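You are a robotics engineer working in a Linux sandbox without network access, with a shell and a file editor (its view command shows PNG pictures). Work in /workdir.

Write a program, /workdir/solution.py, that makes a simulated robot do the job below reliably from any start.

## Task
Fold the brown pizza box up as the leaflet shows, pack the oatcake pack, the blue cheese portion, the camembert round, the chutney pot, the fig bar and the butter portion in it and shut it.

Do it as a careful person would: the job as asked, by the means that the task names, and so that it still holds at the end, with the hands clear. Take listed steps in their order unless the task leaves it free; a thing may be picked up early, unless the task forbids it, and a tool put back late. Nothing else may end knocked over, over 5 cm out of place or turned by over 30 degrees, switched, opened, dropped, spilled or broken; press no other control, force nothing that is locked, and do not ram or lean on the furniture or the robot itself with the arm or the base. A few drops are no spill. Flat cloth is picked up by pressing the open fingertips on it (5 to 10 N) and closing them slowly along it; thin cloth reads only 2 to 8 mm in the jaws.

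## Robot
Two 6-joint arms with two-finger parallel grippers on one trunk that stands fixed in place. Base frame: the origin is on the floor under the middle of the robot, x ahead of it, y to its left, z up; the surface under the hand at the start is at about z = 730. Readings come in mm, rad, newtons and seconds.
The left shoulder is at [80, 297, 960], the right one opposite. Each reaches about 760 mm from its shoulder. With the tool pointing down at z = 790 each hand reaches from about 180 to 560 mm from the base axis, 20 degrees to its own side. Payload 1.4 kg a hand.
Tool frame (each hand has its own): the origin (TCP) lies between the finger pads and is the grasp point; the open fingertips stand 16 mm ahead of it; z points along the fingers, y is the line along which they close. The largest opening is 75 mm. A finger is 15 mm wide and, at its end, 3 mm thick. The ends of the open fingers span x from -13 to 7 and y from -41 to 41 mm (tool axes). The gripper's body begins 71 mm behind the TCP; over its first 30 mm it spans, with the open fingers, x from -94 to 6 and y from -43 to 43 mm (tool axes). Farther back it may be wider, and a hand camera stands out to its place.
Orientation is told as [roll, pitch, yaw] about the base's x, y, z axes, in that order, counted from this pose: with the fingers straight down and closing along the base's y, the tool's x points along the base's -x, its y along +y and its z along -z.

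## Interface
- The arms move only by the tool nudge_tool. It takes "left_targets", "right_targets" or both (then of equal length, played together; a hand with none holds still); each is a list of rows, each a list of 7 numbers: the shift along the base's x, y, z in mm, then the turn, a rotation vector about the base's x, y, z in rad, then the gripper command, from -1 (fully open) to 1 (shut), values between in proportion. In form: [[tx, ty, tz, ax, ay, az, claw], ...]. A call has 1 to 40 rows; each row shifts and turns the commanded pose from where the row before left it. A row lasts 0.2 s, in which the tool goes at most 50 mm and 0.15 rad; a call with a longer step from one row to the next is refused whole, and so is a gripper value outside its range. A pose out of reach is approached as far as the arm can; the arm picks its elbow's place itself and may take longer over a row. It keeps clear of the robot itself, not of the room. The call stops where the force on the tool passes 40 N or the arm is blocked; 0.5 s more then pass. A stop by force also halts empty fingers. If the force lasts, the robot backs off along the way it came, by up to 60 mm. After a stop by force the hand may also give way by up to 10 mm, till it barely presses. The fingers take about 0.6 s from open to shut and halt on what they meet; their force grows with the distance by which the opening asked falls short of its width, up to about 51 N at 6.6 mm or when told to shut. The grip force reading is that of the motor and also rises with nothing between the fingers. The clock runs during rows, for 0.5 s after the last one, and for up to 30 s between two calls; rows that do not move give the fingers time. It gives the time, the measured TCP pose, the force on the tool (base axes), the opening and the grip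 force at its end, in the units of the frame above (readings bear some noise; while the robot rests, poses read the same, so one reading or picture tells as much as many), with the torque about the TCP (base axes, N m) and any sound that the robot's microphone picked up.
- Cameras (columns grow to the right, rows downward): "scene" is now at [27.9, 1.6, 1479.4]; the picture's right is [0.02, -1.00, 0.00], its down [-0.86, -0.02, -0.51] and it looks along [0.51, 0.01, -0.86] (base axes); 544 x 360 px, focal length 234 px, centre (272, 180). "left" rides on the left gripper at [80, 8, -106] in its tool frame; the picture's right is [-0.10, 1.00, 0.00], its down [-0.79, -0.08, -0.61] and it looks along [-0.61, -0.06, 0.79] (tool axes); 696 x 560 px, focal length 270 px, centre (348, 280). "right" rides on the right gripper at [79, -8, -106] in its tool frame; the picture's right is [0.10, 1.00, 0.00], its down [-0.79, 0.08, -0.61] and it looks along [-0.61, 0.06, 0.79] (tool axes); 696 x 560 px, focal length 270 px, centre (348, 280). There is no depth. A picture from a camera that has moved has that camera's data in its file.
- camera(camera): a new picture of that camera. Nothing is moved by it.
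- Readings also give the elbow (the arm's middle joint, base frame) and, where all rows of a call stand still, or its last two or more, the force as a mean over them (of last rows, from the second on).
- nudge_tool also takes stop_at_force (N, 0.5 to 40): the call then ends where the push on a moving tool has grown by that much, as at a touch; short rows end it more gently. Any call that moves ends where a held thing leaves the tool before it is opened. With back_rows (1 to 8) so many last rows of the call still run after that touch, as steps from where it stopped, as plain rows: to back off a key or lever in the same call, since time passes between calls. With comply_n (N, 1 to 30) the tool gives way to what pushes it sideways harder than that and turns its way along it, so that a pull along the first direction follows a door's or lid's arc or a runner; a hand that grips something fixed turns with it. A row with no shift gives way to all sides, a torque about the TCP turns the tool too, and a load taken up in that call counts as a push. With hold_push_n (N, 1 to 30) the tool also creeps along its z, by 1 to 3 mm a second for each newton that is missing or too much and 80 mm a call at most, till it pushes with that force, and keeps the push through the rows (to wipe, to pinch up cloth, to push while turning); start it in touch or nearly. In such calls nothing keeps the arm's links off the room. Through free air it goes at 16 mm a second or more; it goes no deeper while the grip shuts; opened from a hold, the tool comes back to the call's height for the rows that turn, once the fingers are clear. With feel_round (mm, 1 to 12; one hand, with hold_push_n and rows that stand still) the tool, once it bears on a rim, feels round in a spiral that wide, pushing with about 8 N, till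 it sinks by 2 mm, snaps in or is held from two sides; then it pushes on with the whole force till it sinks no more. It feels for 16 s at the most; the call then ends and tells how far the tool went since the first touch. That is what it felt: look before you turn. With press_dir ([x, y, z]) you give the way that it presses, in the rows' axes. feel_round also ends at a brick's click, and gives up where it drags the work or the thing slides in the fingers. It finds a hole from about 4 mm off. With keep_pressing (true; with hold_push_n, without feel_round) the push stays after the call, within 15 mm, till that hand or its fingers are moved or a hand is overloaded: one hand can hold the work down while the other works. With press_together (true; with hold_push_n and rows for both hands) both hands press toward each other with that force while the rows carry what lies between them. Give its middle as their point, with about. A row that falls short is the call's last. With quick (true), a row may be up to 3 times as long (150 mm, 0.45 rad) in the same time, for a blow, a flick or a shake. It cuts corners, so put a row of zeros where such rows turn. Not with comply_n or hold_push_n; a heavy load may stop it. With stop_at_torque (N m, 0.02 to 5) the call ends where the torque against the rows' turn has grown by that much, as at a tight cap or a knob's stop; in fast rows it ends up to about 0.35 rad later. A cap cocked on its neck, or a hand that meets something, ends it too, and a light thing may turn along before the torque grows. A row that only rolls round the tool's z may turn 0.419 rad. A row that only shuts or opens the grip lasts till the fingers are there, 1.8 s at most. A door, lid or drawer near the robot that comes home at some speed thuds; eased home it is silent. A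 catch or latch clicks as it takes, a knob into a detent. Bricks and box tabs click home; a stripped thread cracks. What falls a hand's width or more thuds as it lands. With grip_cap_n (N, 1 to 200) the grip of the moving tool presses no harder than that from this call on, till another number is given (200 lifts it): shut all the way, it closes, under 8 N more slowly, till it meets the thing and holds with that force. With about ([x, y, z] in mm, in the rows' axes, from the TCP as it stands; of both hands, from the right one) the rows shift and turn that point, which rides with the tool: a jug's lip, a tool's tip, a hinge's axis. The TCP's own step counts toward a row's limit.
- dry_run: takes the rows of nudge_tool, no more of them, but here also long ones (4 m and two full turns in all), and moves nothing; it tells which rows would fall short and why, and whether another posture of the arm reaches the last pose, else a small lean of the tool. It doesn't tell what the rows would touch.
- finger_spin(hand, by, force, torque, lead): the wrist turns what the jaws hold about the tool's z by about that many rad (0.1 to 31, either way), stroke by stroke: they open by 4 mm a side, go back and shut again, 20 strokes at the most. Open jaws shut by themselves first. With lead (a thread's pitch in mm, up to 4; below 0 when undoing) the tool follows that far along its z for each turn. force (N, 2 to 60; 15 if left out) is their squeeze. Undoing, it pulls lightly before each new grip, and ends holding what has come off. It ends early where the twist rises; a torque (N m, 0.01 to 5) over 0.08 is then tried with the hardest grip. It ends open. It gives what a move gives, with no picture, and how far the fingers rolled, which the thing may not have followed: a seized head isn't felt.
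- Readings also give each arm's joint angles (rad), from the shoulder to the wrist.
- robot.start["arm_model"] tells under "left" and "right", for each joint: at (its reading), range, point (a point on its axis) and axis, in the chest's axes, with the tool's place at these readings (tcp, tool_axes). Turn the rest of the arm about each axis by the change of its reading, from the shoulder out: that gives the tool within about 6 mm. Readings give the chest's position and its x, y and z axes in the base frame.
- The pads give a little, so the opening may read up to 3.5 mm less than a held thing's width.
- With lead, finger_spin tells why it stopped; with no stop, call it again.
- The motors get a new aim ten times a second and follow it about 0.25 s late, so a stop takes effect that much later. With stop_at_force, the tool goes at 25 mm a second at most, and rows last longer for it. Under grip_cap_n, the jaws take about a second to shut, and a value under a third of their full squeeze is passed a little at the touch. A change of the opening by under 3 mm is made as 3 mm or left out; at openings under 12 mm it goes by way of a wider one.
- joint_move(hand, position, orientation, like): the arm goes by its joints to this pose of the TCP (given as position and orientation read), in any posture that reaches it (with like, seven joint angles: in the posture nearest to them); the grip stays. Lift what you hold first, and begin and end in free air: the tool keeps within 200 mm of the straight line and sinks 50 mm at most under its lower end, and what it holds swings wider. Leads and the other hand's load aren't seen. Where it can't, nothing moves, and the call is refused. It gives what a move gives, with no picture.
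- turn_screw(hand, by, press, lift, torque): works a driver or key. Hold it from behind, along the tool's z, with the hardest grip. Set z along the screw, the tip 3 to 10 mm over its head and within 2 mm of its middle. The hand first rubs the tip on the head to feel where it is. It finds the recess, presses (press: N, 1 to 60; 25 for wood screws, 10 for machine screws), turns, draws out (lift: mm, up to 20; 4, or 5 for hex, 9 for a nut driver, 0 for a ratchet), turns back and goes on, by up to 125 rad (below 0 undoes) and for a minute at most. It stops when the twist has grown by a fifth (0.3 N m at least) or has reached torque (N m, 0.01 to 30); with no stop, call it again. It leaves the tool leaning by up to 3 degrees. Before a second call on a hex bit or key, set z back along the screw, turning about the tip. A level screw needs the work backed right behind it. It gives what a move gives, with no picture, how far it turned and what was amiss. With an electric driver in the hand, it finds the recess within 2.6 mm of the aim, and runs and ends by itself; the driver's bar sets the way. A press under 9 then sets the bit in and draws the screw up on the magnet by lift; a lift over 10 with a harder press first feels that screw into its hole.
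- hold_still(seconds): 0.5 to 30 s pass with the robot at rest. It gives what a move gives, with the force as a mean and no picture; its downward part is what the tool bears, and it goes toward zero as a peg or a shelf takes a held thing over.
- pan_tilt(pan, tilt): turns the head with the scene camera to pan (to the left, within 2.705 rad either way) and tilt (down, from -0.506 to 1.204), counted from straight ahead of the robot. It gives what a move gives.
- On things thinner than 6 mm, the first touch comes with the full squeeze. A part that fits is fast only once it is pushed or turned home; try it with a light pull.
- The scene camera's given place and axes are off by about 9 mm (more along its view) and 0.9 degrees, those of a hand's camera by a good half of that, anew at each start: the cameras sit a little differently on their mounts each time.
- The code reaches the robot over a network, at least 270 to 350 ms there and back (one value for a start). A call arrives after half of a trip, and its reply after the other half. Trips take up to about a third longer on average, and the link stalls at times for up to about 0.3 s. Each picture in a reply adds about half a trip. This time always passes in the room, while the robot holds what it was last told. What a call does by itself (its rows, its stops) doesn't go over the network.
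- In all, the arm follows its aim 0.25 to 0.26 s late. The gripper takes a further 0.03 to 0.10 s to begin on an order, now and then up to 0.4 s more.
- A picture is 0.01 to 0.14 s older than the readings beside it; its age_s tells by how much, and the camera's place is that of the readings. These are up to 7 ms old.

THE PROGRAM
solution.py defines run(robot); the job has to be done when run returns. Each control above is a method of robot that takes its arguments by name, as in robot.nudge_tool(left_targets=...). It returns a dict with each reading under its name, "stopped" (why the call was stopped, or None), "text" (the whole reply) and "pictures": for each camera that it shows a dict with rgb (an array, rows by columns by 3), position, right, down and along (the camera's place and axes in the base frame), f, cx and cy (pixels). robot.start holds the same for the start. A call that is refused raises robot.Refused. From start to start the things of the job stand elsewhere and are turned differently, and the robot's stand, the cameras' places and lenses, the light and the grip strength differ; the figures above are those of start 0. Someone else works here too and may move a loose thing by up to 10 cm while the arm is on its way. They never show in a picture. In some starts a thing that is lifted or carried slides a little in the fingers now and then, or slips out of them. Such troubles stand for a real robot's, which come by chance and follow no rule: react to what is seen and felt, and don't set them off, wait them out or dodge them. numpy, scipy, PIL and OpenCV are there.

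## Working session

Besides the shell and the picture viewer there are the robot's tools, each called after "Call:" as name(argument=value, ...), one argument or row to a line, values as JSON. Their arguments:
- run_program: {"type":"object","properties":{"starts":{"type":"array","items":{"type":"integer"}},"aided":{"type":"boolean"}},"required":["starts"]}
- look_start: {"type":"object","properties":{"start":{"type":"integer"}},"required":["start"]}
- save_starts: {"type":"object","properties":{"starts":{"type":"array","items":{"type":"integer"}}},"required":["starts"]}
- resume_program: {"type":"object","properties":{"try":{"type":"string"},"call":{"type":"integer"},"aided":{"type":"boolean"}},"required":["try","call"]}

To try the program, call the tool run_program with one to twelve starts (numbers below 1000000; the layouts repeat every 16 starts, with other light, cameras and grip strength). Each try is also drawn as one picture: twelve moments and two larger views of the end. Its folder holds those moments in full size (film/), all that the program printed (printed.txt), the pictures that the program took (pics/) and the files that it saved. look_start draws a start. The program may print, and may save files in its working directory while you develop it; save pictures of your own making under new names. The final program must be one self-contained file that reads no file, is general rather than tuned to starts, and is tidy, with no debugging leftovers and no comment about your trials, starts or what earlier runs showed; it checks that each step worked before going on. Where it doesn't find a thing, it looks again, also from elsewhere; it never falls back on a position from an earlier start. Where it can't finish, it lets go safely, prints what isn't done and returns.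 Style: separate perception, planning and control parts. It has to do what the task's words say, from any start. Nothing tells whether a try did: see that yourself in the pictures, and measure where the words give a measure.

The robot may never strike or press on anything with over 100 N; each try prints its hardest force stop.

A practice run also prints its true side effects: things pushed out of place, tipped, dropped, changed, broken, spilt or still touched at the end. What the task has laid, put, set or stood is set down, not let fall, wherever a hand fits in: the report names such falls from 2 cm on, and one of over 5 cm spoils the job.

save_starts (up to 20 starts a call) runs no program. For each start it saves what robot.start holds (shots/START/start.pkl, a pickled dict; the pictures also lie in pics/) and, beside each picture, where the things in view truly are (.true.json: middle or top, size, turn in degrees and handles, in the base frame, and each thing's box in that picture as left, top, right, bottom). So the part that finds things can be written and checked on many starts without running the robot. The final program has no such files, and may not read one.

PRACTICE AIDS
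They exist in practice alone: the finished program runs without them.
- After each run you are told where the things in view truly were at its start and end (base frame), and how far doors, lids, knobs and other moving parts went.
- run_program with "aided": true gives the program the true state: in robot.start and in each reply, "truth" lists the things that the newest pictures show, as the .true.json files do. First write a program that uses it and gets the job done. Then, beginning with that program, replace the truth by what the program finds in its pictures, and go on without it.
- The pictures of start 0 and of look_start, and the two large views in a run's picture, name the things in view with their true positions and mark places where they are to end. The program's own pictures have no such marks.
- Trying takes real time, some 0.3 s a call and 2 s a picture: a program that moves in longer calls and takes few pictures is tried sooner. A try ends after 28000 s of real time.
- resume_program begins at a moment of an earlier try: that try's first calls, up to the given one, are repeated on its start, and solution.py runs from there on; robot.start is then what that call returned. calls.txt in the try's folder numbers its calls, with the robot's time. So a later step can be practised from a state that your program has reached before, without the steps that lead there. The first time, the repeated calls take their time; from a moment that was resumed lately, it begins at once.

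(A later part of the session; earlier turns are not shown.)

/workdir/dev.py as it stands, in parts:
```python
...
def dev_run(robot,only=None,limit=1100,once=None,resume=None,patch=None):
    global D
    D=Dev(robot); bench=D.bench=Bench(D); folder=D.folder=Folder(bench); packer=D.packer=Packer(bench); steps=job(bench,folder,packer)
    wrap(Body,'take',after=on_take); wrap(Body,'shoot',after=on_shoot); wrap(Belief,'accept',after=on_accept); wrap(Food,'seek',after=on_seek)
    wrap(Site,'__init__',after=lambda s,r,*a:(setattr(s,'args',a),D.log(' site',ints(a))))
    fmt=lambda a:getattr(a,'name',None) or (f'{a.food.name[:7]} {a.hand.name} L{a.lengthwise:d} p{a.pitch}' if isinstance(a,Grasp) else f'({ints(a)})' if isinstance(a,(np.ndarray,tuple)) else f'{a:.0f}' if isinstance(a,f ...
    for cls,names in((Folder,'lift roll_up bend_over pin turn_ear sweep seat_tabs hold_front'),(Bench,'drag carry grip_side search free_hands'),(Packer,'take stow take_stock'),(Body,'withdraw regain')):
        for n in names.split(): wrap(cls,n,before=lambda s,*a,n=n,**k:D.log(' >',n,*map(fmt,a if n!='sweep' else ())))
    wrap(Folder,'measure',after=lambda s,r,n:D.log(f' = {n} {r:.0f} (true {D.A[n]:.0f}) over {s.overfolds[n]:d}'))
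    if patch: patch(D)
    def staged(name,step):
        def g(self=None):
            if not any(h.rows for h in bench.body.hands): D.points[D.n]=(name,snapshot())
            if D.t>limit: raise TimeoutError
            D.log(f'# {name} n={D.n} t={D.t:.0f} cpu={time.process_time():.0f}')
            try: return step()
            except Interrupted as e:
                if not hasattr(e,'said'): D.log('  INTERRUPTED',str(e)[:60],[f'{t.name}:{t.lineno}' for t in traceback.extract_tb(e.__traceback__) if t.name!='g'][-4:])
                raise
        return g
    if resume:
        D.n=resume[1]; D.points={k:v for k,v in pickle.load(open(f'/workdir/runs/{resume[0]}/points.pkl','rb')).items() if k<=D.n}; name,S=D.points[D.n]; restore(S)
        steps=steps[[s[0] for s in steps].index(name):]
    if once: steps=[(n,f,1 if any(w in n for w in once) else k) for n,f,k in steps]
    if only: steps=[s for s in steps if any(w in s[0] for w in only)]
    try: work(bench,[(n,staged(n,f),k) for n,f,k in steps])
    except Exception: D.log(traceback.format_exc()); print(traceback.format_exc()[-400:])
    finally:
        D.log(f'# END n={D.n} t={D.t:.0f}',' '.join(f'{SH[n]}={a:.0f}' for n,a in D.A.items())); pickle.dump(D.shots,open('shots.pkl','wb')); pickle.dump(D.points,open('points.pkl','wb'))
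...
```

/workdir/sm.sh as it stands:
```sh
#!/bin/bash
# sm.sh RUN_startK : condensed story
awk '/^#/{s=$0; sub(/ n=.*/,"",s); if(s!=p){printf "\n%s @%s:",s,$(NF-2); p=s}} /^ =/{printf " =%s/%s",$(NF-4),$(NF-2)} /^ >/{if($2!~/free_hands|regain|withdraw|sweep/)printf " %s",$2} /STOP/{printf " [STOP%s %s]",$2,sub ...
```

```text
truly, at the start (base frame, mm): brown pizza box middle [419.0, -136.0, 731.0], turned -179.0 degrees; oatcake pack middle [337.0, 185.0, 743.0], turned -85.0 degrees; brown pizza box inside top [419.0, -138.0, 733.0], turned -179.0 degrees; blue cheese portion middle [343.0, 109.0, 742.0], turned -85.0 degrees; camembert round middle [422.0, 192.0, 743.0], turned -85.0 degrees; chutney pot middle [428.0, 117.0, 743.0], turned -85.0 degrees; fig bar middle [506.0, 200.0, 742.0], turned -85.0 degrees; butter portion middle [513.0, 124.0, 742.0], turned -85.0 degrees; steel tray middle [425.0, 154.0, 736.0], turned -85.0 degrees; brown pizza box right side middle [300.0, -139.0, 731.0], turned to 0.0 degrees (shut 90.0, open 0.0); brown pizza box right front ear middle [297.0, -14.0, 731.0], turned to -0.0 degrees (shut 90.0, open 0.0); brown pizza box inner wall middle [414.0, 43.0, 731.0], turned to 0.0 degrees (shut 90.0, open 0.0); brown pizza box front wall middle [415.0, -12.0, 731.0], turned to -0.0 degrees (shut 90.0, open 0.0); brown pizza box wall top middle [415.0, 15.0, 731.0], turned to -0.0 degrees (shut 90.0, open 0.0); brown pizza box right back ear middle [303.0, -262.0, 731.0], turned to 0.0 degrees (shut 90.0, open 0.0); brown pizza box back wall middle [422.0, -260.0, 731.0], turned to -0.0 degrees (shut 90.0, open 0.0)
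truly, at the end (base frame, mm): brown pizza box middle [408.0, -128.0, 731.0], turned -180.0 degrees; oatcake pack middle [337.0, 187.0, 743.0], turned -85.0 degrees; brown pizza box inside top [408.0, -129.0, 733.0], turned -180.0 degrees; blue cheese portion middle [343.0, 111.0, 742.0], turned -85.0 degrees; camembert round middle [422.0, 194.0, 743.0], turned -85.0 degrees; chutney pot middle [428.0, 118.0, 743.0], turned -85.0 degrees; fig bar middle [506.0, 200.0, 742.0], turned -85.0 degrees; butter portion middle [512.0, 125.0, 742.0], turned -86.0 degrees; brown pizza box lid flap middle [409.0, -484.0, 732.0], turned to 0.0 degrees (shut 90.0, open 0.0); brown pizza box right lid wing middle [300.0, -373.0, 732.0], turned to 0.2 degrees (shut 90.0, open 0.0); brown pizza box lid middle [408.0, -370.0, 732.0], turned to -0.1 degrees (shut 90.0, open 0.0); steel tray middle [425.0, 156.0, 736.0], turned -86.0 degrees; brown pizza box left lid wing middle [517.0, -373.0, 732.0], turned to 0.1 degrees (shut 90.0, open 0.0); brown pizza box right back ear middle [338.0, -226.0, 759.0], turned to 84.7 degrees (shut 90.0, open 0.0); brown pizza box inner wall middle [408.0, 46.0, 747.0], turned to 35.0 degrees (shut 90.0, open 0.0); brown pizza box back wall middle [408.0, -251.0, 732.0], turned to 0.1 degrees (shut 90.0, open 0.0)
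truly, parts that move: brown pizza box right side turns from 90 (shut) to 0 (open) degrees: 0 at the start, 0 to 137.9 on the way, 82.2 at the end; brown pizza box right front ear turns from 90 (shut) to 0 (open) degrees: -0 at the start, -5 to 151.5 on the way, 89.8 at the end; brown pizza box inner wall turns from 90 (shut) to 0 (open) degrees: 0 at the start, 0 to 71.4 on the way, 35 at the end; brown pizza box front wall turns from 90 (shut) to 0 (open) degrees: -0 at the start, -2.9 to 0.5 on the way, 0.1 at the end; brown pizza box wall top turns from 90 (shut) to 0 (open) degrees: -0 at the start, -0.2 to 15.5 on the way, 2.6 at the end; brown pizza box right back ear turns from 90 (shut) to 0 (open) degrees: 0 at the start, -5.1 to 151 on the way, 84.7 at the end; brown pizza box back wall turns from 90 (shut) to 0 (open) degrees: -0 at the start, -0.6 to 0.2 on the way, 0.1 at the end; brown pizza box lid turns from 90 (shut) to 0 (open) degrees: 0 at the start, -0.1 to 0.2 on the way, -0.1 at the end
Not done: roll the front wall; fold the flap; fold the near wing; fold the far wing; raise the back wall; pack the foods; shut the lid

start 37: the program ran to its end; ended at 536 s after 180 calls; force stops 1, the hardest at 40 N; side effects: none; picture: runs/058_start37/film.png
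truly, at the start (base frame, mm): brown pizza box middle [394.0, -192.0, 731.0], turned 174.0 degrees; oatcake pack middle [305.0, 111.0, 743.0], turned 9.0 degrees; brown pizza box inside top [394.0, -194.0, 733.0], turned 174.0 degrees; blue cheese portion middle [380.0, 122.0, 742.0], turned 9.0 degrees; camembert round middle [293.0, 195.0, 743.0], turned 9.0 degrees; chutney pot middle [368.0, 206.0, 743.0], turned 9.0 degrees; fig bar middle [280.0, 279.0, 742.0], turned 9.0 degrees; butter portion middle [355.0, 290.0, 742.0], turned 9.0 degrees; steel tray middle [330.0, 201.0, 736.0], turned 9.0 degrees; brown pizza box right front ear middle [290.0, -54.0, 731.0], turned to -0.0 degrees (shut 90.0, open 0.0); brown pizza box right side middle [276.0, -179.0, 731.0], turned to 0.0 degrees (shut 90.0, open 0.0); brown pizza box front wall middle [408.0, -69.0, 731.0], turned to -0.0 degrees (shut 90.0, open 0.0); brown pizza box wall top middle [411.0, -41.0, 731.0], turned to -0.0 degrees (shut 90.0, open 0.0); brown pizza box inner wall middle [414.0, -14.0, 731.0], turned to 0.0 degrees (shut 90.0, open 0.0); brown pizza box right back ear middle [262.0, -301.0, 731.0], turned to 0.0 degrees (shut 90.0, open 0.0); red napkin middle [615.0, 348.0, 747.0], its own corners [[594.0, 452.0, 731.0], [521.0, 336.0, 735.0], [606.0, 204.0, 756.0], [717.0, 404.0, 731.0]], 35% lying open
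truly, at the end (base frame, mm): brown pizza box middle [404.0, -131.0, 731.0], turned 179.0 degrees; oatcake pack middle [305.0, 111.0, 743.0], turned 9.0 degrees; brown pizza box inside top [404.0, -133.0, 733.0], turned 179.0 degrees; blue cheese portion middle [380.0, 122.0, 742.0], turned 9.0 degrees; camembert round middle [293.0, 195.0, 743.0], turned 9.0 degrees; chutney pot middle [368.0, 206.0, 743.0], turned 9.0 degrees; fig bar middle [280.0, 279.0, 742.0], turned 9.0 degrees; butter portion middle [355.0, 290.0, 742.0], turned 9.0 degrees; brown pizza box lid flap middle [400.0, -488.0, 732.0], turned to 0.0 degrees (shut 90.0, open 0.0); steel tray middle [330.0, 201.0, 736.0], turned 9.0 degrees; brown pizza box right lid wing middle [292.0, -376.0, 732.0], turned to 0.3 degrees (shut 90.0, open 0.0); brown pizza box lid middle [401.0, -374.0, 732.0], turned to -0.2 degrees (shut 90.0, open 0.0); brown pizza box left lid wing middle [510.0, -378.0, 732.0], turned to 0.0 degrees (shut 90.0, open 0.0); red napkin middle [615.0, 348.0, 747.0], its own corners [[594.0, 452.0, 731.0], [521.0, 336.0, 735.0], [606.0, 204.0, 756.0], [717.0, 404.0, 731.0]], 35% lying open; brown pizza box right back ear middle [332.0, -229.0, 760.0], turned to 84.2 degrees (shut 90.0, open 0.0); brown pizza box back wall middle [402.0, -255.0, 732.0], turned to 0.2 degrees (shut 90.0, open 0.0)
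truly, parts that move: brown pizza box right front ear turns from 90 (shut) to 0 (open) degrees: -0 at the start, -3.7 to 150.5 on the way, 89.2 at the end; brown pizza box right side turns from 90 (shut) to 0 (open) degrees: 0 at the start, 0 to 137.1 on the way, 81.7 at the end; brown pizza box front wall turns from 90 (shut) to 0 (open) degrees: -0 at the start, -1.2 to 90.6 on the way, 52.2 at the end; brown pizza box wall top turns from 90 (shut) to 0 (open) degrees: -0 at the start, -0.2 to 60 on the way, 33.5 at the end; brown pizza box inner wall turns from 90 (shut) to 0 (open) degrees: 0 at the start, 0 to 136.8 on the way, 73.4 at the end; brown pizza box right back ear turns from 90 (shut) to 0 (open) degrees: 0 at the start, -3.8 to 149.9 on the way, 84.2 at the end; brown pizza box back wall turns from 90 (shut) to 0 (open) degrees: -0 at the start, -0.9 to 0.3 on the way, 0.2 at the end; brown pizza box left back ear turns from 90 (shut) to 0 (open) degrees: 0 at the start, -27.4 to 150 on the way, 84.4 at the end
Not done: roll the front wall; fold the flap; fold the near wing; fold the far wing; raise the back wall; pack the foods; shut the lid

start 38: the program ran to its end; ended at 613 s after 217 calls; force stops 0; side effects: graze left side is still touched; picture: runs/058_start38/film.png
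truly, at the start (base frame, mm): brown pizza box middle [533.0, -262.0, 731.0], turned 170.0 degrees; oatcake pack middle [445.0, 153.0, 743.0], turned -100.0 degrees; blue cheese portion middle [432.0, 78.0, 742.0], turned -100.0 degrees; camembert round middle [529.0, 138.0, 743.0], turned -100.0 degrees; chutney pot middle [516.0, 63.0, 743.0], turned -100.0 degrees; fig bar middle [613.0, 123.0, 742.0], turned -100.0 degrees; butter portion middle [599.0, 49.0, 742.0], turned -100.0 degrees; brown pizza box right front ear middle [439.0, -118.0, 731.0], turned to -0.0 degrees (shut 90.0, open 0.0); brown pizza box right side middle [416.0, -241.0, 731.0], turned to 0.0 degrees (shut 90.0, open 0.0); brown pizza box right back ear middle [394.0, -362.0, 731.0], turned to 0.0 degrees (shut 90.0, open 0.0); brown pizza box front wall middle [555.0, -141.0, 731.0], turned to -0.0 degrees (shut 90.0, open 0.0); brown pizza box wall top middle [560.0, -113.0, 731.0], turned to -0.0 degrees (shut 90.0, open 0.0); brown pizza box inner wall middle [565.0, -86.0, 731.0], turned to 0.0 degrees (shut 90.0, open 0.0); steel tray middle [522.0, 101.0, 736.0], turned -100.0 degrees; brown pizza box back wall middle [511.0, -384.0, 731.0], turned to -0.0 degrees (shut 90.0, open 0.0); brown pizza box right lid wing middle [382.0, -484.0, 731.0], turned to 0.0 degrees (shut 90.0, open 0.0)
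truly, at the end (base frame, mm): brown pizza box middle [208.0, -61.0, 103.0], turned -21.0 degrees; oatcake pack middle [445.0, 153.0, 743.0], turned -100.0 degrees; brown pizza box inside top [206.0, -62.0, 102.0], turned -21.0 degrees; blue cheese portion middle [432.0, 78.0, 742.0], turned -100.0 degrees; camembert round middle [529.0, 138.0, 743.0], turned -100.0 degrees; chutney pot middle [516.0, 63.0, 743.0], turned -100.0 degrees; fig bar middle [613.0, 123.0, 742.0], turned -100.0 degrees; butter portion middle [599.0, 49.0, 742.0], turned -100.0 degrees; steel tray middle [522.0, 101.0, 736.0], turned -100.0 degrees
truly, parts that move: brown pizza box right front ear turns from 90 (shut) to 0 (open) degrees: -0 at the start, -6.6 to 151.1 on the way, 89.6 at the end; brown pizza box right side turns from 90 (shut) to 0 (open) degrees: 0 at the start, 0 to 139 on the way, 82.3 at the end; brown pizza box right back ear turns from 90 (shut) to 0 (open) degrees: 0 at the start, -6.8 to 150.6 on the way, 84.3 at the end; brown pizza box front wall turns from 90 (shut) to 0 (open) degrees: -0 at the start, -1.8 to 0.3 on the way, -1.1 at the end; brown pizza box wall top turns from 90 (shut) to 0 (open) degrees: -0 at the start, -0.2 to 16.6 on the way, 1 at the end; brown pizza box inner wall turns from 90 (shut) to 0 (open) degrees: 0 at the start, 0 to 55.6 on the way, 17.6 at the end; brown pizza box back wall turns from 90 (shut) to 0 (open) degrees: -0 at the start, -0.2 to 0.4 on the way, 0.2 at the end; brown pizza box right lid wing turns from 90 (shut) to 0 (open) degrees: 0 at the start, 0 to 0 on the way, 0 at the end
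Not done: turn the far ears in; roll the front wall; fold the flap; fold the near wing; fold the far wing; raise the back wall; pack the foods; shut the lid

start 39: the program ran to its end; ended at 646 s after 227 calls; force stops 0; side effects: none; picture: runs/058_start39/film.png
truly, at the start (base frame, mm): brown pizza box middle [512.0, -208.0, 731.0], turned 167.0 degrees; oatcake pack middle [430.0, 197.0, 743.0], turned -99.0 degrees; brown pizza box inside top [511.0, -209.0, 733.0], turned 167.0 degrees; blue cheese portion middle [418.0, 122.0, 742.0], turned -99.0 degrees; camembert round middle [514.0, 183.0, 743.0], turned -99.0 degrees; chutney pot middle [502.0, 109.0, 743.0], turned -99.0 degrees; fig bar middle [598.0, 170.0, 742.0], turned -99.0 degrees; butter portion middle [586.0, 95.0, 742.0], turned -99.0 degrees; brown pizza box right side middle [396.0, -181.0, 731.0], turned to 0.0 degrees (shut 90.0, open 0.0); brown pizza box right front ear middle [424.0, -59.0, 731.0], turned to -0.0 degrees (shut 90.0, open 0.0); brown pizza box right back ear middle [369.0, -301.0, 731.0], turned to 0.0 degrees (shut 90.0, open 0.0); brown pizza box front wall middle [540.0, -87.0, 731.0], turned to -0.0 degrees (shut 90.0, open 0.0); steel tray middle [508.0, 146.0, 736.0], turned -99.0 degrees; brown pizza box wall top middle [546.0, -60.0, 731.0], turned to -0.0 degrees (shut 90.0, open 0.0); brown pizza box inner wall middle [552.0, -33.0, 731.0], turned to 0.0 degrees (shut 90.0, open 0.0); brown pizza box back wall middle [484.0, -328.0, 731.0], turned to -0.0 degrees (shut 90.0, open 0.0)
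truly, at the end (base frame, mm): brown pizza box middle [166.0, -287.0, 78.0], turned -30.0 degrees; oatcake pack middle [430.0, 197.0, 743.0], turned -99.0 degrees; brown pizza box inside top [165.0, -288.0, 76.0], turned -30.0 degrees; blue cheese portion middle [418.0, 122.0, 742.0], turned -99.0 degrees; camembert round middle [514.0, 183.0, 743.0], turned -99.0 degrees; chutney pot middle [502.0, 109.0, 743.0], turned -99.0 degrees; fig bar middle [598.0, 170.0, 742.0], turned -99.0 degrees; butter portion middle [586.0, 95.0, 742.0], turned -99.0 degrees; steel tray middle [508.0, 146.0, 736.0], turned -99.0 degrees
truly, parts that move: brown pizza box right side turns from 90 (shut) to 0 (open) degrees: 0 at the start, 0 to 139.3 on the way, 82.4 at the end; brown pizza box right front ear turns from 90 (shut) to 0 (open) degrees: -0 at the start, -6.9 to 151.3 on the way, 89.6 at the end; brown pizza box right back ear turns from 90 (shut) to 0 (open) degrees: 0 at the start, -7.2 to 150.2 on the way, 84.4 at the end; brown pizza box front wall turns from 90 (shut) to 0 (open) degrees: -0 at the start, -2.7 to 0.4 on the way, -0.7 at the end; brown pizza box wall top turns from 90 (shut) to 0 (open) degrees: -0 at the start, -0.1 to 21.8 on the way, 4.1 at the end; brown pizza box inner wall turns from 90 (shut) to 0 (open) degrees: 0 at the start, -1 to 66 on the way, 23.6 at the end; brown pizza box back wall turns from 90 (shut) to 0 (open) degrees: -0 at the start, -0.5 to 0.5 on the way, 0.1 at the end; brown pizza box right lid wing turns from 90 (shut) to 0 (open) degrees: 0 at the start, 0 to 0 on the way, -0 at the end
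Not done: turn the far ears in; roll the front wall; fold the flap; fold the near wing; fold the far wing; raise the back wall; pack the foods; shut the lid

start 41: the program ran to its end; ended at 534 s after 187 calls; force stops 1, the hardest at 40 N; side effects: none; picture: runs/058_start41/film.png
truly, at the start (base frame, mm): brown pizza box middle [461.0, -306.0, 731.0], turned 179.0 degrees; oatcake pack middle [402.0, 14.0, 743.0], turned -9.0 degrees; brown pizza box inside top [461.0, -308.0, 733.0], turned 179.0 degrees; blue cheese portion middle [477.0, 2.0, 742.0], turned -9.0 degrees; camembert round middle [415.0, 98.0, 743.0], turned -9.0 degrees; chutney pot middle [491.0, 86.0, 743.0], turned -9.0 degrees; fig bar middle [429.0, 182.0, 742.0], turned -9.0 degrees; butter portion middle [504.0, 170.0, 742.0], turned -9.0 degrees; brown pizza box right front ear middle [346.0, -178.0, 731.0], turned to -0.0 degrees (shut 90.0, open 0.0); brown pizza box wall top middle [465.0, -155.0, 731.0], turned to -0.0 degrees (shut 90.0, open 0.0); brown pizza box inner wall middle [465.0, -127.0, 731.0], turned to 0.0 degrees (shut 90.0, open 0.0); brown pizza box right side middle [342.0, -303.0, 731.0], turned to 0.0 degrees (shut 90.0, open 0.0); brown pizza box front wall middle [464.0, -182.0, 731.0], turned to -0.0 degrees (shut 90.0, open 0.0); steel tray middle [453.0, 92.0, 736.0], turned -9.0 degrees; brown pizza box left front ear middle [582.0, -184.0, 731.0], turned to -0.0 degrees (shut 90.0, open 0.0); brown pizza box right back ear middle [339.0, -426.0, 731.0], turned to 0.0 degrees (shut 90.0, open 0.0)
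truly, at the end (base frame, mm): brown pizza box middle [404.0, -192.0, 731.0], turned 178.0 degrees; oatcake pack middle [402.0, 14.0, 743.0], turned -9.0 degrees; brown pizza box inside top [404.0, -193.0, 733.0], turned 178.0 degrees; blue cheese portion middle [477.0, 2.0, 742.0], turned -9.0 degrees; camembert round middle [416.0, 98.0, 743.0], turned -9.0 degrees; chutney pot middle [491.0, 86.0, 743.0], turned -9.0 degrees; fig bar middle [429.0, 182.0, 742.0], turned -9.0 degrees; butter portion middle [504.0, 170.0, 742.0], turned -9.0 degrees; brown pizza box lid flap middle [389.0, -548.0, 731.0], turned to 0.0 degrees (shut 90.0, open 0.0); brown pizza box right lid wing middle [285.0, -433.0, 732.0], turned to 0.2 degrees (shut 90.0, open 0.0); brown pizza box lid middle [394.0, -434.0, 732.0], turned to -0.1 degrees (shut 90.0, open 0.0); brown pizza box right back ear middle [330.0, -289.0, 759.0], turned to 80.7 degrees (shut 90.0, open 0.0); brown pizza box left lid wing middle [502.0, -441.0, 732.0], turned to 0.2 degrees (shut 90.0, open 0.0); brown pizza box back wall middle [399.0, -315.0, 732.0], turned to 0.1 degrees (shut 90.0, open 0.0); brown pizza box left back ear middle [469.0, -293.0, 759.0], turned to 84.0 degrees (shut 90.0, open 0.0); steel tray middle [453.0, 92.0, 736.0], turned -9.0 degrees
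truly, parts that move: brown pizza box right front ear turns from 90 (shut) to 0 (open) degrees: -0 at the start, -6.3 to 150.2 on the way, 89.7 at the end; brown pizza box wall top turns from 90 (shut) to 0 (open) degrees: -0 at the start, -3.3 to 14.1 on the way, 2.5 at the end; brown pizza box inner wall turns from 90 (shut) to 0 (open) degrees: 0 at the start, 0 to 66.4 on the way, 23.8 at the end; brown pizza box right side turns from 90 (shut) to 0 (open) degrees: 0 at the start, 0 to 138.7 on the way, 82.7 at the end; brown pizza box front wall turns from 90 (shut) to 0 (open) degrees: -0 at the start, -1.8 to 90.5 on the way, 48.4 at the end; brown pizza box left front ear turns from 90 (shut) to 0 (open) degrees: -0 at the start, -28.4 to 140.9 on the way, 83.9 at the end; brown pizza box right back ear turns from 90 (shut) to 0 (open) degrees: 0 at the start, -6.5 to 144.6 on the way, 80.7 at the end; brown pizza box back wall turns from 90 (shut) to 0 (open) degrees: -0 at the start, -0.4 to 0.4 on the way, 0.1 at the end
Not done: roll the front wall; fold the flap; fold the near wing; fold the far wing; raise the back wall; pack the foods; shut the lid

start 42: the program ran to its end; ended at 497 s after 166 calls; force stops 0; side effects: none; picture: runs/058_start42/film.png
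truly, at the start (base frame, mm): brown pizza box middle [396.0, -283.0, 731.0], turned -178.0 degrees; oatcake pack middle [331.0, 125.0, 743.0], turned -109.0 degrees; brown pizza box inside top [396.0, -285.0, 733.0], turned -178.0 degrees; blue cheese portion middle [306.0, 53.0, 742.0], turned -109.0 degrees; camembert round middle [411.0, 98.0, 743.0], turned -109.0 degrees; chutney pot middle [387.0, 26.0, 743.0], turned -109.0 degrees; fig bar middle [492.0, 71.0, 742.0], turned -109.0 degrees; butter portion middle [467.0, -1.0, 742.0], turned -109.0 degrees; brown pizza box right front ear middle [272.0, -164.0, 731.0], turned to -0.0 degrees (shut 90.0, open 0.0); brown pizza box front wall middle [391.0, -160.0, 731.0], turned to -0.0 degrees (shut 90.0, open 0.0); brown pizza box right side middle [278.0, -289.0, 731.0], turned to 0.0 degrees (shut 90.0, open 0.0); brown pizza box wall top middle [390.0, -132.0, 731.0], turned to -0.0 degrees (shut 90.0, open 0.0); brown pizza box inner wall middle [388.0, -105.0, 731.0], turned to 0.0 degrees (shut 90.0, open 0.0); brown pizza box left front ear middle [509.0, -153.0, 731.0], turned to -0.0 degrees (shut 90.0, open 0.0); brown pizza box left side middle [515.0, -278.0, 731.0], turned to 0.0 degrees (shut 90.0, open 0.0); brown pizza box right back ear middle [283.0, -412.0, 731.0], turned to 0.0 degrees (shut 90.0, open 0.0)
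truly, at the end (base frame, mm): brown pizza box middle [401.0, -317.0, 731.0], turned -176.0 degrees; oatcake pack middle [331.0, 125.0, 743.0], turned -109.0 degrees; brown pizza box inside top [401.0, -319.0, 733.0], turned -176.0 degrees; blue cheese portion middle [306.0, 53.0, 742.0], turned -109.0 degrees; camembert round middle [411.0, 98.0, 743.0], turned -109.0 degrees; chutney pot middle [387.0, 26.0, 743.0], turned -109.0 degrees; fig bar middle [492.0, 71.0, 742.0], turned -109.0 degrees; butter portion middle [467.0, -1.0, 742.0], turned -109.0 degrees; brown pizza box right lid wing middle [310.0, -570.0, 732.0], turned to 0.3 degrees (shut 90.0, open 0.0); brown pizza box right back ear middle [337.0, -421.0, 760.0], turned to 84.4 degrees (shut 90.0, open 0.0); brown pizza box lid middle [418.0, -559.0, 731.0], turned to -0.0 degrees (shut 90.0, open 0.0); brown pizza box back wall middle [410.0, -441.0, 731.0], turned to 0.0 degrees (shut 90.0, open 0.0); brown pizza box lid flap middle [426.0, -673.0, 732.0], turned to 0.0 degrees (shut 90.0, open 0.0); brown pizza box right side middle [303.0, -324.0, 756.0], turned to 80.2 degrees (shut 90.0, open 0.0); brown pizza box left back ear middle [475.0, -411.0, 757.0], turned to 84.1 degrees (shut 90.0, open 0.0); brown pizza box left lid wing middle [527.0, -555.0, 732.0], turned to 0.1 degrees (shut 90.0, open 0.0)
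truly, parts that move: brown pizza box right front ear turns from 90 (shut) to 0 (open) degrees: -0 at the start, -1.2 to 151.4 on the way, 89.8 at the end; brown pizza box front wall turns from 90 (shut) to 0 (open) degrees: -0 at the start, -2.6 to 0.4 on the way, 0 at the end; brown pizza box right side turns from 90 (shut) to 0 (open) degrees: 0 at the start, 0 to 135.2 on the way, 80.2 at the end; brown pizza box wall top turns from 90 (shut) to 0 (open) degrees: -0 at the start, -0 to 17.1 on the way, 2.4 at the end; brown pizza box inner wall turns from 90 (shut) to 0 (open) degrees: 0 at the start, 0 to 63.1 on the way, 22.7 at the end; brown pizza box left front ear turns from 90 (shut) to 0 (open) degrees: -0 at the start, -26.3 to 144.8 on the way, 86.3 at the end; brown pizza box left side turns from 90 (shut) to 0 (open) degrees: 0 at the start, 0 to 147 on the way, 87.9 at the end; brown pizza box right back ear turns from 90 (shut) to 0 (open) degrees: 0 at the start, -1.3 to 150.3 on the way, 84.4 at the end
Not done: roll the front wall; fold the flap; fold the near wing; fold the far wing; raise the back wall; pack the foods; shut the lid

start 44: the program ran to its end; ended at 461 s after 158 calls; force stops 0; side effects: none; picture: runs/058_start44/film.png
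truly, at the start (base frame, mm): brown pizza box middle [507.0, -186.0, 731.0], turned -168.0 degrees; oatcake pack middle [484.0, 324.0, 743.0], turned -174.0 degrees; brown pizza box inside top [508.0, -188.0, 733.0], turned -168.0 degrees; blue cheese portion middle [409.0, 317.0, 742.0], turned -174.0 degrees; camembert round middle [493.0, 240.0, 743.0], turned -174.0 degrees; chutney pot middle [417.0, 232.0, 743.0], turned -174.0 degrees; fig bar middle [501.0, 155.0, 742.0], turned -174.0 degrees; butter portion middle [425.0, 148.0, 742.0], turned -174.0 degrees; brown pizza box right front ear middle [366.0, -88.0, 731.0], turned to -0.0 degrees (shut 90.0, open 0.0); brown pizza box right side middle [391.0, -211.0, 731.0], turned to 0.0 degrees (shut 90.0, open 0.0); brown pizza box wall top middle [476.0, -38.0, 731.0], turned to -0.0 degrees (shut 90.0, open 0.0); brown pizza box front wall middle [482.0, -65.0, 731.0], turned to -0.0 degrees (shut 90.0, open 0.0); brown pizza box inner wall middle [471.0, -11.0, 731.0], turned to 0.0 degrees (shut 90.0, open 0.0); steel tray middle [455.0, 236.0, 736.0], turned -174.0 degrees; brown pizza box right back ear middle [417.0, -331.0, 731.0], turned to 0.0 degrees (shut 90.0, open 0.0); brown pizza box left front ear middle [598.0, -39.0, 731.0], turned to -0.0 degrees (shut 90.0, open 0.0)
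truly, at the end (base frame, mm): brown pizza box middle [407.0, -222.0, 731.0], turned 179.0 degrees; oatcake pack middle [484.0, 324.0, 743.0], turned -174.0 degrees; brown pizza box inside top [407.0, -223.0, 733.0], turned 179.0 degrees; blue cheese portion middle [409.0, 317.0, 742.0], turned -174.0 degrees; camembert round middle [493.0, 240.0, 743.0], turned -174.0 degrees; chutney pot middle [417.0, 232.0, 743.0], turned -174.0 degrees; fig bar middle [501.0, 155.0, 742.0], turned -174.0 degrees; butter portion middle [425.0, 148.0, 742.0], turned -174.0 degrees; brown pizza box right lid wing middle [293.0, -465.0, 732.0], turned to 0.0 degrees (shut 90.0, open 0.0); brown pizza box lid flap middle [399.0, -578.0, 732.0], turned to 0.0 degrees (shut 90.0, open 0.0); brown pizza box lid middle [402.0, -464.0, 732.0], turned to -0.0 degrees (shut 90.0, open 0.0); steel tray middle [455.0, 236.0, 736.0], turned -174.0 degrees; brown pizza box right back ear middle [334.0, -319.0, 760.0], turned to 84.2 degrees (shut 90.0, open 0.0); brown pizza box back wall middle [404.0, -346.0, 732.0], turned to 0.0 degrees (shut 90.0, open 0.0); brown pizza box left lid wing middle [510.0, -470.0, 732.0], turned to 0.2 degrees (shut 90.0, open 0.0); brown pizza box left back ear middle [512.0, -347.0, 753.0], turned to -13.0 degrees (shut 90.0, open 0.0)
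truly, parts that move: brown pizza box right front ear turns from 90 (shut) to 0 (open) degrees: -0 at the start, -3.9 to 150.6 on the way, 89.2 at the end; brown pizza box right side turns from 90 (shut) to 0 (open) degrees: 0 at the start, 0 to 137.2 on the way, 81.9 at the end; brown pizza box wall top turns from 90 (shut) to 0 (open) degrees: -0 at the start, -1.5 to 14.7 on the way, 1.3 at the end; brown pizza box front wall turns from 90 (shut) to 0 (open) degrees: -0 at the start, -2.1 to 0.4 on the way, 0.1 at the end; brown pizza box inner wall turns from 90 (shut) to 0 (open) degrees: 0 at the start, 0 to 57.4 on the way, 20.1 at the end; brown pizza box right back ear turns from 90 (shut) to 0 (open) degrees: 0 at the start, -4 to 150.2 on the way, 84.2 at the end; brown pizza box left front ear turns from 90 (shut) to 0 (open) degrees: -0 at the start, -27.8 to 0.3 on the way, -13 at the end; brown pizza box back wall turns from 90 (shut) to 0 (open) degrees: -0 at the start, -0.1 to 0.5 on the way, 0 at the end
Not done: turn the far ears in; roll the front wall; fold the flap; fold the near wing; fold the far wing; raise the back wall; pack the foods; shut the lid

start 46: the program ran to its end; ended at 553 s after 201 calls; force stops 0; side effects: none; picture: runs/058_start46/film.png
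truly, at the start (base frame, mm): brown pizza box middle [509.0, -159.0, 731.0], turned -170.0 degrees; oatcake pack middle [510.0, 331.0, 743.0], turned -152.0 degrees; brown pizza box inside top [510.0, -161.0, 733.0], turned -170.0 degrees; blue cheese portion middle [442.0, 296.0, 742.0], turned -152.0 degrees; camembert round middle [549.0, 256.0, 743.0], turned -152.0 degrees; chutney pot middle [482.0, 220.0, 743.0], turned -152.0 degrees; fig bar middle [589.0, 180.0, 742.0], turned -152.0 degrees; butter portion middle [521.0, 145.0, 742.0], turned -152.0 degrees; brown pizza box right front ear middle [371.0, -56.0, 731.0], turned to -0.0 degrees (shut 90.0, open 0.0); steel tray middle [516.0, 238.0, 736.0], turned -152.0 degrees; brown pizza box right side middle [392.0, -179.0, 731.0], turned to 0.0 degrees (shut 90.0, open 0.0); brown pizza box wall top middle [484.0, -10.0, 731.0], turned to -0.0 degrees (shut 90.0, open 0.0); brown pizza box front wall middle [489.0, -37.0, 731.0], turned to -0.0 degrees (shut 90.0, open 0.0); brown pizza box inner wall middle [479.0, 17.0, 731.0], turned to 0.0 degrees (shut 90.0, open 0.0); brown pizza box right back ear middle [413.0, -301.0, 731.0], turned to 0.0 degrees (shut 90.0, open 0.0); brown pizza box left front ear middle [605.0, -16.0, 731.0], turned to -0.0 degrees (shut 90.0, open 0.0)
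truly, at the end (base frame, mm): brown pizza box middle [246.0, -207.0, 77.0], turned -11.0 degrees; oatcake pack middle [510.0, 331.0, 743.0], turned -152.0 degrees; brown pizza box inside top [245.0, -208.0, 76.0], turned -11.0 degrees; blue cheese portion middle [442.0, 296.0, 742.0], turned -152.0 degrees; camembert round middle [549.0, 256.0, 743.0], turned -152.0 degrees; chutney pot middle [482.0, 220.0, 743.0], turned -152.0 degrees; fig bar middle [589.0, 180.0, 742.0], turned -152.0 degrees; butter portion middle [521.0, 145.0, 742.0], turned -152.0 degrees; steel tray middle [516.0, 238.0, 736.0], turned -152.0 degrees
truly, parts that move: brown pizza box right front ear turns from 90 (shut) to 0 (open) degrees: -0 at the start, -5.5 to 151.1 on the way, 89.4 at the end; brown pizza box right side turns from 90 (shut) to 0 (open) degrees: 0 at the start, 0 to 138.2 on the way, 81.7 at the end; brown pizza box wall top turns from 90 (shut) to 0 (open) degrees: -0 at the start, -0.1 to 18.6 on the way, 1.2 at the end; brown pizza box front wall turns from 90 (shut) to 0 (open) degrees: -0 at the start, -2.1 to 0.6 on the way, -2.1 at the end; brown pizza box inner wall turns from 90 (shut) to 0 (open) degrees: 0 at the start, -0.1 to 61.8 on the way, 13.6 at the end; brown pizza box right back ear turns from 90 (shut) to 0 (open) degrees: 0 at the start, -5.7 to 149.8 on the way, 83.8 at the end; brown pizza box left front ear turns from 90 (shut) to 0 (open) degrees: -0 at the start, -27.8 to 0.3 on the way, -13 at the end; brown pizza box back wall turns from 90 (shut) to 0 (open) degrees: -0 at the start, -0 to 0.4 on the way, 0.4 at the end
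Not done: turn the far ears in; roll the front wall; fold the flap; fold the near wing; fold the far wing; raise the back wall; pack the foods; shut the lid

start 47: the program ran to its end; ended at 549 s after 186 calls; force stops 1, the hardest at 40 N; side effects: none; picture: runs/058_start47/film.png
truly, at the start (base frame, mm): brown pizza box middle [531.0, -108.0, 731.0], turned 157.0 degrees; oatcake pack middle [465.0, 258.0, 743.0], turned -100.0 degrees; brown pizza box inside top [530.0, -110.0, 733.0], turned 157.0 degrees; blue cheese portion middle [452.0, 183.0, 742.0], turned -100.0 degrees; camembert round middle [549.0, 243.0, 743.0], turned -100.0 degrees; chutney pot middle [536.0, 168.0, 743.0], turned -100.0 degrees; fig bar middle [632.0, 229.0, 742.0], turned -100.0 degrees; butter portion middle [620.0, 154.0, 742.0], turned -100.0 degrees; brown pizza box right side middle [422.0, -61.0, 731.0], turned to 0.0 degrees (shut 90.0, open 0.0); brown pizza box right back ear middle [373.0, -174.0, 731.0], turned to 0.0 degrees (shut 90.0, open 0.0); brown pizza box right front ear middle [472.0, 54.0, 731.0], turned to -0.0 degrees (shut 90.0, open 0.0); brown pizza box back wall middle [482.0, -222.0, 731.0], turned to -0.0 degrees (shut 90.0, open 0.0); brown pizza box right lid wing middle [333.0, -290.0, 731.0], turned to 0.0 degrees (shut 90.0, open 0.0); brown pizza box front wall middle [580.0, 6.0, 731.0], turned to -0.0 degrees (shut 90.0, open 0.0); brown pizza box wall top middle [591.0, 31.0, 731.0], turned to -0.0 degrees (shut 90.0, open 0.0); brown pizza box lid middle [434.0, -330.0, 731.0], turned to -0.0 degrees (shut 90.0, open 0.0)
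truly, at the end (base frame, mm): brown pizza box middle [405.0, -222.0, 731.0], turned 179.0 degrees; oatcake pack middle [465.0, 258.0, 743.0], turned -100.0 degrees; brown pizza box inside top [405.0, -224.0, 733.0], turned 179.0 degrees; blue cheese portion middle [452.0, 183.0, 742.0], turned -100.0 degrees; camembert round middle [549.0, 243.0, 743.0], turned -100.0 degrees; chutney pot middle [536.0, 168.0, 743.0], turned -100.0 degrees; fig bar middle [632.0, 229.0, 742.0], turned -100.0 degrees; butter portion middle [620.0, 154.0, 742.0], turned -100.0 degrees; brown pizza box right lid wing middle [292.0, -466.0, 731.0], turned to -0.0 degrees (shut 90.0, open 0.0); brown pizza box lid flap middle [398.0, -578.0, 732.0], turned to 0.0 degrees (shut 90.0, open 0.0); brown pizza box lid middle [400.0, -464.0, 731.0], turned to 0.0 degrees (shut 90.0, open 0.0); brown pizza box right back ear middle [333.0, -319.0, 759.0], turned to 84.4 degrees (shut 90.0, open 0.0); brown pizza box back wall middle [402.0, -346.0, 731.0], turned to -0.0 degrees (shut 90.0, open 0.0); brown pizza box left lid wing middle [509.0, -470.0, 732.0], turned to 0.2 degrees (shut 90.0, open 0.0); steel tray middle [542.0, 206.0, 736.0], turned -100.0 degrees; brown pizza box left back ear middle [510.0, -347.0, 753.0], turned to -12.4 degrees (shut 90.0, open 0.0)
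truly, parts that move: brown pizza box right side turns from 90 (shut) to 0 (open) degrees: 0 at the start, 0 to 138.2 on the way, 82.5 at the end; brown pizza box right back ear turns from 90 (shut) to 0 (open) degrees: 0 at the start, -5.6 to 150.9 on the way, 84.4 at the end; brown pizza box right front ear turns from 90 (shut) to 0 (open) degrees: -0 at the start, -5.4 to 151 on the way, 89.5 at the end; brown pizza box back wall turns from 90 (shut) to 0 (open) degrees: -0 at the start, -0.3 to 0.4 on the way, -0 at the end; brown pizza box right lid wing turns from 90 (shut) to 0 (open) degrees: 0 at the start, 0 to 0 on the way, -0 at the end; brown pizza box front wall turns from 90 (shut) to 0 (open) degrees: -0 at the start, -1.8 to 0.4 on the way, 0.1 at the end; brown pizza box wall top turns from 90 (shut) to 0 (open) degrees: -0 at the start, -2.5 to 13.5 on the way, 0.1 at the end; brown pizza box lid turns from 90 (shut) to 0 (open) degrees: -0 at the start, -0 to 0.2 on the way, 0 at the end
Not done: turn the far ears in; roll the front wall; fold the flap; fold the near wing; fold the far wing; raise the back wall; pack the foods; shut the lid
```

```bash
cd /workdir; for s in 32 33 34 35 37 38 39 41 42 44 46 47; do echo -n "=== $s $(grep -m1 site runs/058_start$s/log.txt)"; W=330 ./sm.sh 058_start$s | grep -v "find the\|END" | sed 's/out of reach, approached as far as the arm can//g; s/# //; s/the //g; s/turn_ear/te/g; s/bend_over/bo/g; s/roll_up/ru/g'; echo; done
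```

```text
=== 32  site 292 637 54
fold near side up @n=13: =-0/0 drag =-0/0 lift =11/10 ru =28/28 bo =86/84
fold far side up @n=43: =-0/0 lift =5/5 carry grip_side =5/5 ru =27/24 bo =89/87
turn near ears in @n=72: pin te te
lift front strip @n=92: =0/1 lift =3/2 lift =8/7 ru =31/26
turn far ears in @n=117: carry grip_side pin te te
roll front wall @n=141: grip_side grip_side seat_tabs

=== 33  site 244 586 -58
fold near side up @n=9: =0/0 lift =11/10 ru =30/31 bo =90/86
fold far side up @n=35: =-0/0 lift =5/7 carry grip_side =6/7 ru [STOP52 force on tool ] =6/8 lift =11/11 carry grip_side =10/11 ru =32/31 bo =89/87
turn near ears in @n=82: pin te te
lift front strip @n=103: =0/0 lift =-0/-0 lift =-0/-0 lift =5/8 ru =27/28
turn far ears in @n=135: carry grip_side pin te te
roll front wall @n=159: grip_side grip_side seat_tabs

=== 34  site 342 726 121
fold near side up @n=13: =0/0 drag =-0/0 lift =9/9 ru =22/24 ru =33/34 bo =84/82
fold far side up @n=48: =-0/0 lift =5/7 ru =29/26 carry grip_side =29/26 bo =91/88
turn near ears in @n=76: pin te te
lift front strip @n=96: =0/0 lift =4/8 ru =21/27
turn far ears in @n=113: pin [REJ117 0.32/-46] search [INT box not where expected ['far_ears:1464', 'ears:1454', 'confirm:1132']] pin [REJ126 0.33/-46] [127 heard thud] search [REJ131 0.20/-175] [REJ133 0.20/-102] [REJ135 0.29/-66] [INT search box not found ['search:1144']] [REJ137 0.16/-83] search [REJ139 0.18/-185] [REJ1

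=== 35  site 242 559 69
fold near side up @n=9: =0/0 lift =7/9 ru =22/24 ru =33/36 bo =84/82
fold far side up @n=47: =0/0 lift =5/6 carry grip_side =5/6 ru =10/10 lift =11/13 carry grip_side =11/13 ru =37/36 bo =92/87
turn near ears in @n=94: pin te te
lift front strip @n=114: =0/0 lift =3/6 lift [REJ130 0.59/3] search =8/13 ru =37/35
turn far ears in @n=142: carry grip_side pin [149 left hand ] te [REJ156 0.49/-5] search [INT box not where expected ['far_ears:1464', 'ears:1454', 'confirm:1132']] pin [165 left hand ] te
roll front wall @n=176: grip_side grip_side seat_tabs

=== 37  site 194 543 53
fold near side up @n=17: =-0/0 drag =-0/0 lift [STOP26 force on tool ] =9/10 ru =16/19 lift =16/19 ru =30/32 bo =84/81
fold far side up @n=60: =-0/0 lift =8/9 ru =32/29 carry grip_side =32/29 bo =90/87
turn near ears in @n=89: pin te te
lift front strip @n=110: =0/0 lift =5/5 ru =35/26
turn far ears in @n=128: pin te te
roll front wall @n=148: grip_side grip_side seat_tabs

=== 38  site 342 692 -11
fold near side up @n=15: =-0/0 drag =-0/0 lift =8/7 drag =8/7 ru =21/23 ru =35/37 bo =68/83 bo =65/83 bo =63/83
fold far side up @n=74: =-0/0 lift =4/5 carry grip_side =4/5 ru =10/10 lift =13/12 carry grip_side =12/12 ru =33/30 bo =90/88
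turn near ears in @n=124: pin te te
lift front strip @n=144: =0/0 lift =5/6 ru =21/25
turn far ears in @n=161: pin [REJ165 0.29/-57] [166 left hand ] [168 left hand ] search [INT box not where expected ['far_ears:1464', 'ears:1454', 'confirm:1132']] carry grip_side pin [181 left hand out of reach, approached as far a

=== 39  site 340 674 34
fold near side up @n=13: =-0/0 drag =-0/0 lift =11/9 ru =23/24 ru =35/35 bo =69/83 bo =64/83 bo =67/83
fold far side up @n=70: =-0/0 lift =5/6 ru =10/10 carry grip_side =10/10 lift =11/12 carry grip_side =11/12 ru =37/34 bo =90/88
turn near ears in @n=117: pin te te
lift front strip @n=137: =0/0 lift =0/-1 lift =3/3 lift =9/9 ru =32/32
turn far ears in @n=175: carry grip_side pin [182 left hand ] [REJ183 0.25/-76] search [INT box not where expected ['far_ears:1464', 'ears:1454', 'confirm:1132']] carry grip_side pin [196 left hand ] [REJ197 0.27/-69] [198 left hand

=== 41  site 244 603 -51
fold near side up @n=13: =-0/0 drag =-0/0 lift [STOP22 force on tool ] =1/1 ru =5/6 lift =14/15 ru =27/29 bo =84/82
fold far side up @n=62: =-0/0 lift =9/10 ru =34/31 bo =90/88
turn near ears in @n=86: pin te te
lift front strip @n=107: =0/-0 lift =6/8 ru =26/31
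turn far ears in @n=128: pin te te [144 left hand ] [INT fell short ['far_ears:1464', 'ears:1458', 'park:1092', 'play:895']] [145 left hand ] [146 left hand ] [147 left hand 
roll front wall @n=155: grip_side grip_side seat_tabs

=== 42  site 240 539 -68
fold near side up @n=19: =-0/0 drag =-0/0 lift =12/11 ru [STOP40 held thing left th] =25/25 bo =80/80
fold far side up @n=51: =-0/0 lift =-1/0 carry grip_side =-2/0 ru [STOP69 arm was blocked (h] =6/7 lift =10/11 carry grip_side =10/11 ru [STOP89 arm was blocked (h] =32/31 bo =90/87
turn near ears in @n=100: pin te te
lift front strip @n=121: =0/0 lift =7/8 ru =26/30
turn far ears in @n=138: pin [141 left hand ] te te
roll front wall @n=158: grip_side grip_side [INT grip_side out of reach ['grip_side:1210', 'travel:1081', 'travel:838']]

=== 44  site 340 697 96
fold near side up @n=9: =0/0 drag =0/0 lift =12/12 ru =19/21 ru =30/32 bo =83/82
fold far side up @n=48: =-0/0 lift =7/9 ru =27/26 bo =87/88
turn near ears in @n=72: pin te te
lift front strip @n=92: =0/0 lift =5/7 ru =22/27
turn far ears in @n=111: pin [REJ115 0.34/-32] search [INT box not where expected ['far_ears:1464', 'ears:1454', 'confirm:1132']] carry grip_side pin [127 left hand ] [REJ128 0.30/-57] [129 left hand ] search [INT box not where expe

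=== 46  site 340 688 74
fold near side up @n=13: =0/0 drag =0/0 lift =9/9 ru =21/22 ru =29/32 bo =86/82
fold far side up @n=54: =0/0 lift =4/6 carry grip_side =5/6 ru =6/6 lift =9/11 carry grip_side =9/11 ru =31/30 bo =90/88
turn near ears in @n=101: pin te te
lift front strip @n=121: =0/1 lift =1/4 lift =6/9 ru =32/30
turn far ears in @n=148: carry grip_side pin [155 left hand ] [REJ156 0.33/-50] search [INT box not where expected ['far_ears:1464', 'ears:1454', 'confirm:1132']] pin [165 left hand ] [REJ166 0.36/-45] [167 heard thud, thud] search 

=== 47  site 340 709 113
fold near side up @n=13: =0/0 drag =0/0 lift =12/12 ru =24/25 bo =62/82 bo =61/82 bo =61/82
fold far side up @n=57: =-0/0 lift [STOP63 force on tool ] =-0/1 ru =8/8 lift =11/12 carry grip_side =11/12 ru [STOP91 arm was blocked (h] =30/31 carry grip_side =30/31 bo =90/88
turn near ears in @n=106: pin te te
lift front strip @n=127: =0/0 lift =6/9 ru =19/25
turn far ears in @n=145: pin [REJ149 0.24/-82] search [INT box not where expected ['far_ears:1464', 'ears:1454', 'confirm:1132']] carry grip_side pin [REJ162 0.28/-72] search [INT box not where expected ['far_ears:1464', 'ears:1454', 'confirm:1132']] carry grip_side pin [REJ175 0.31/-70] search [INT box not where expected 
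```

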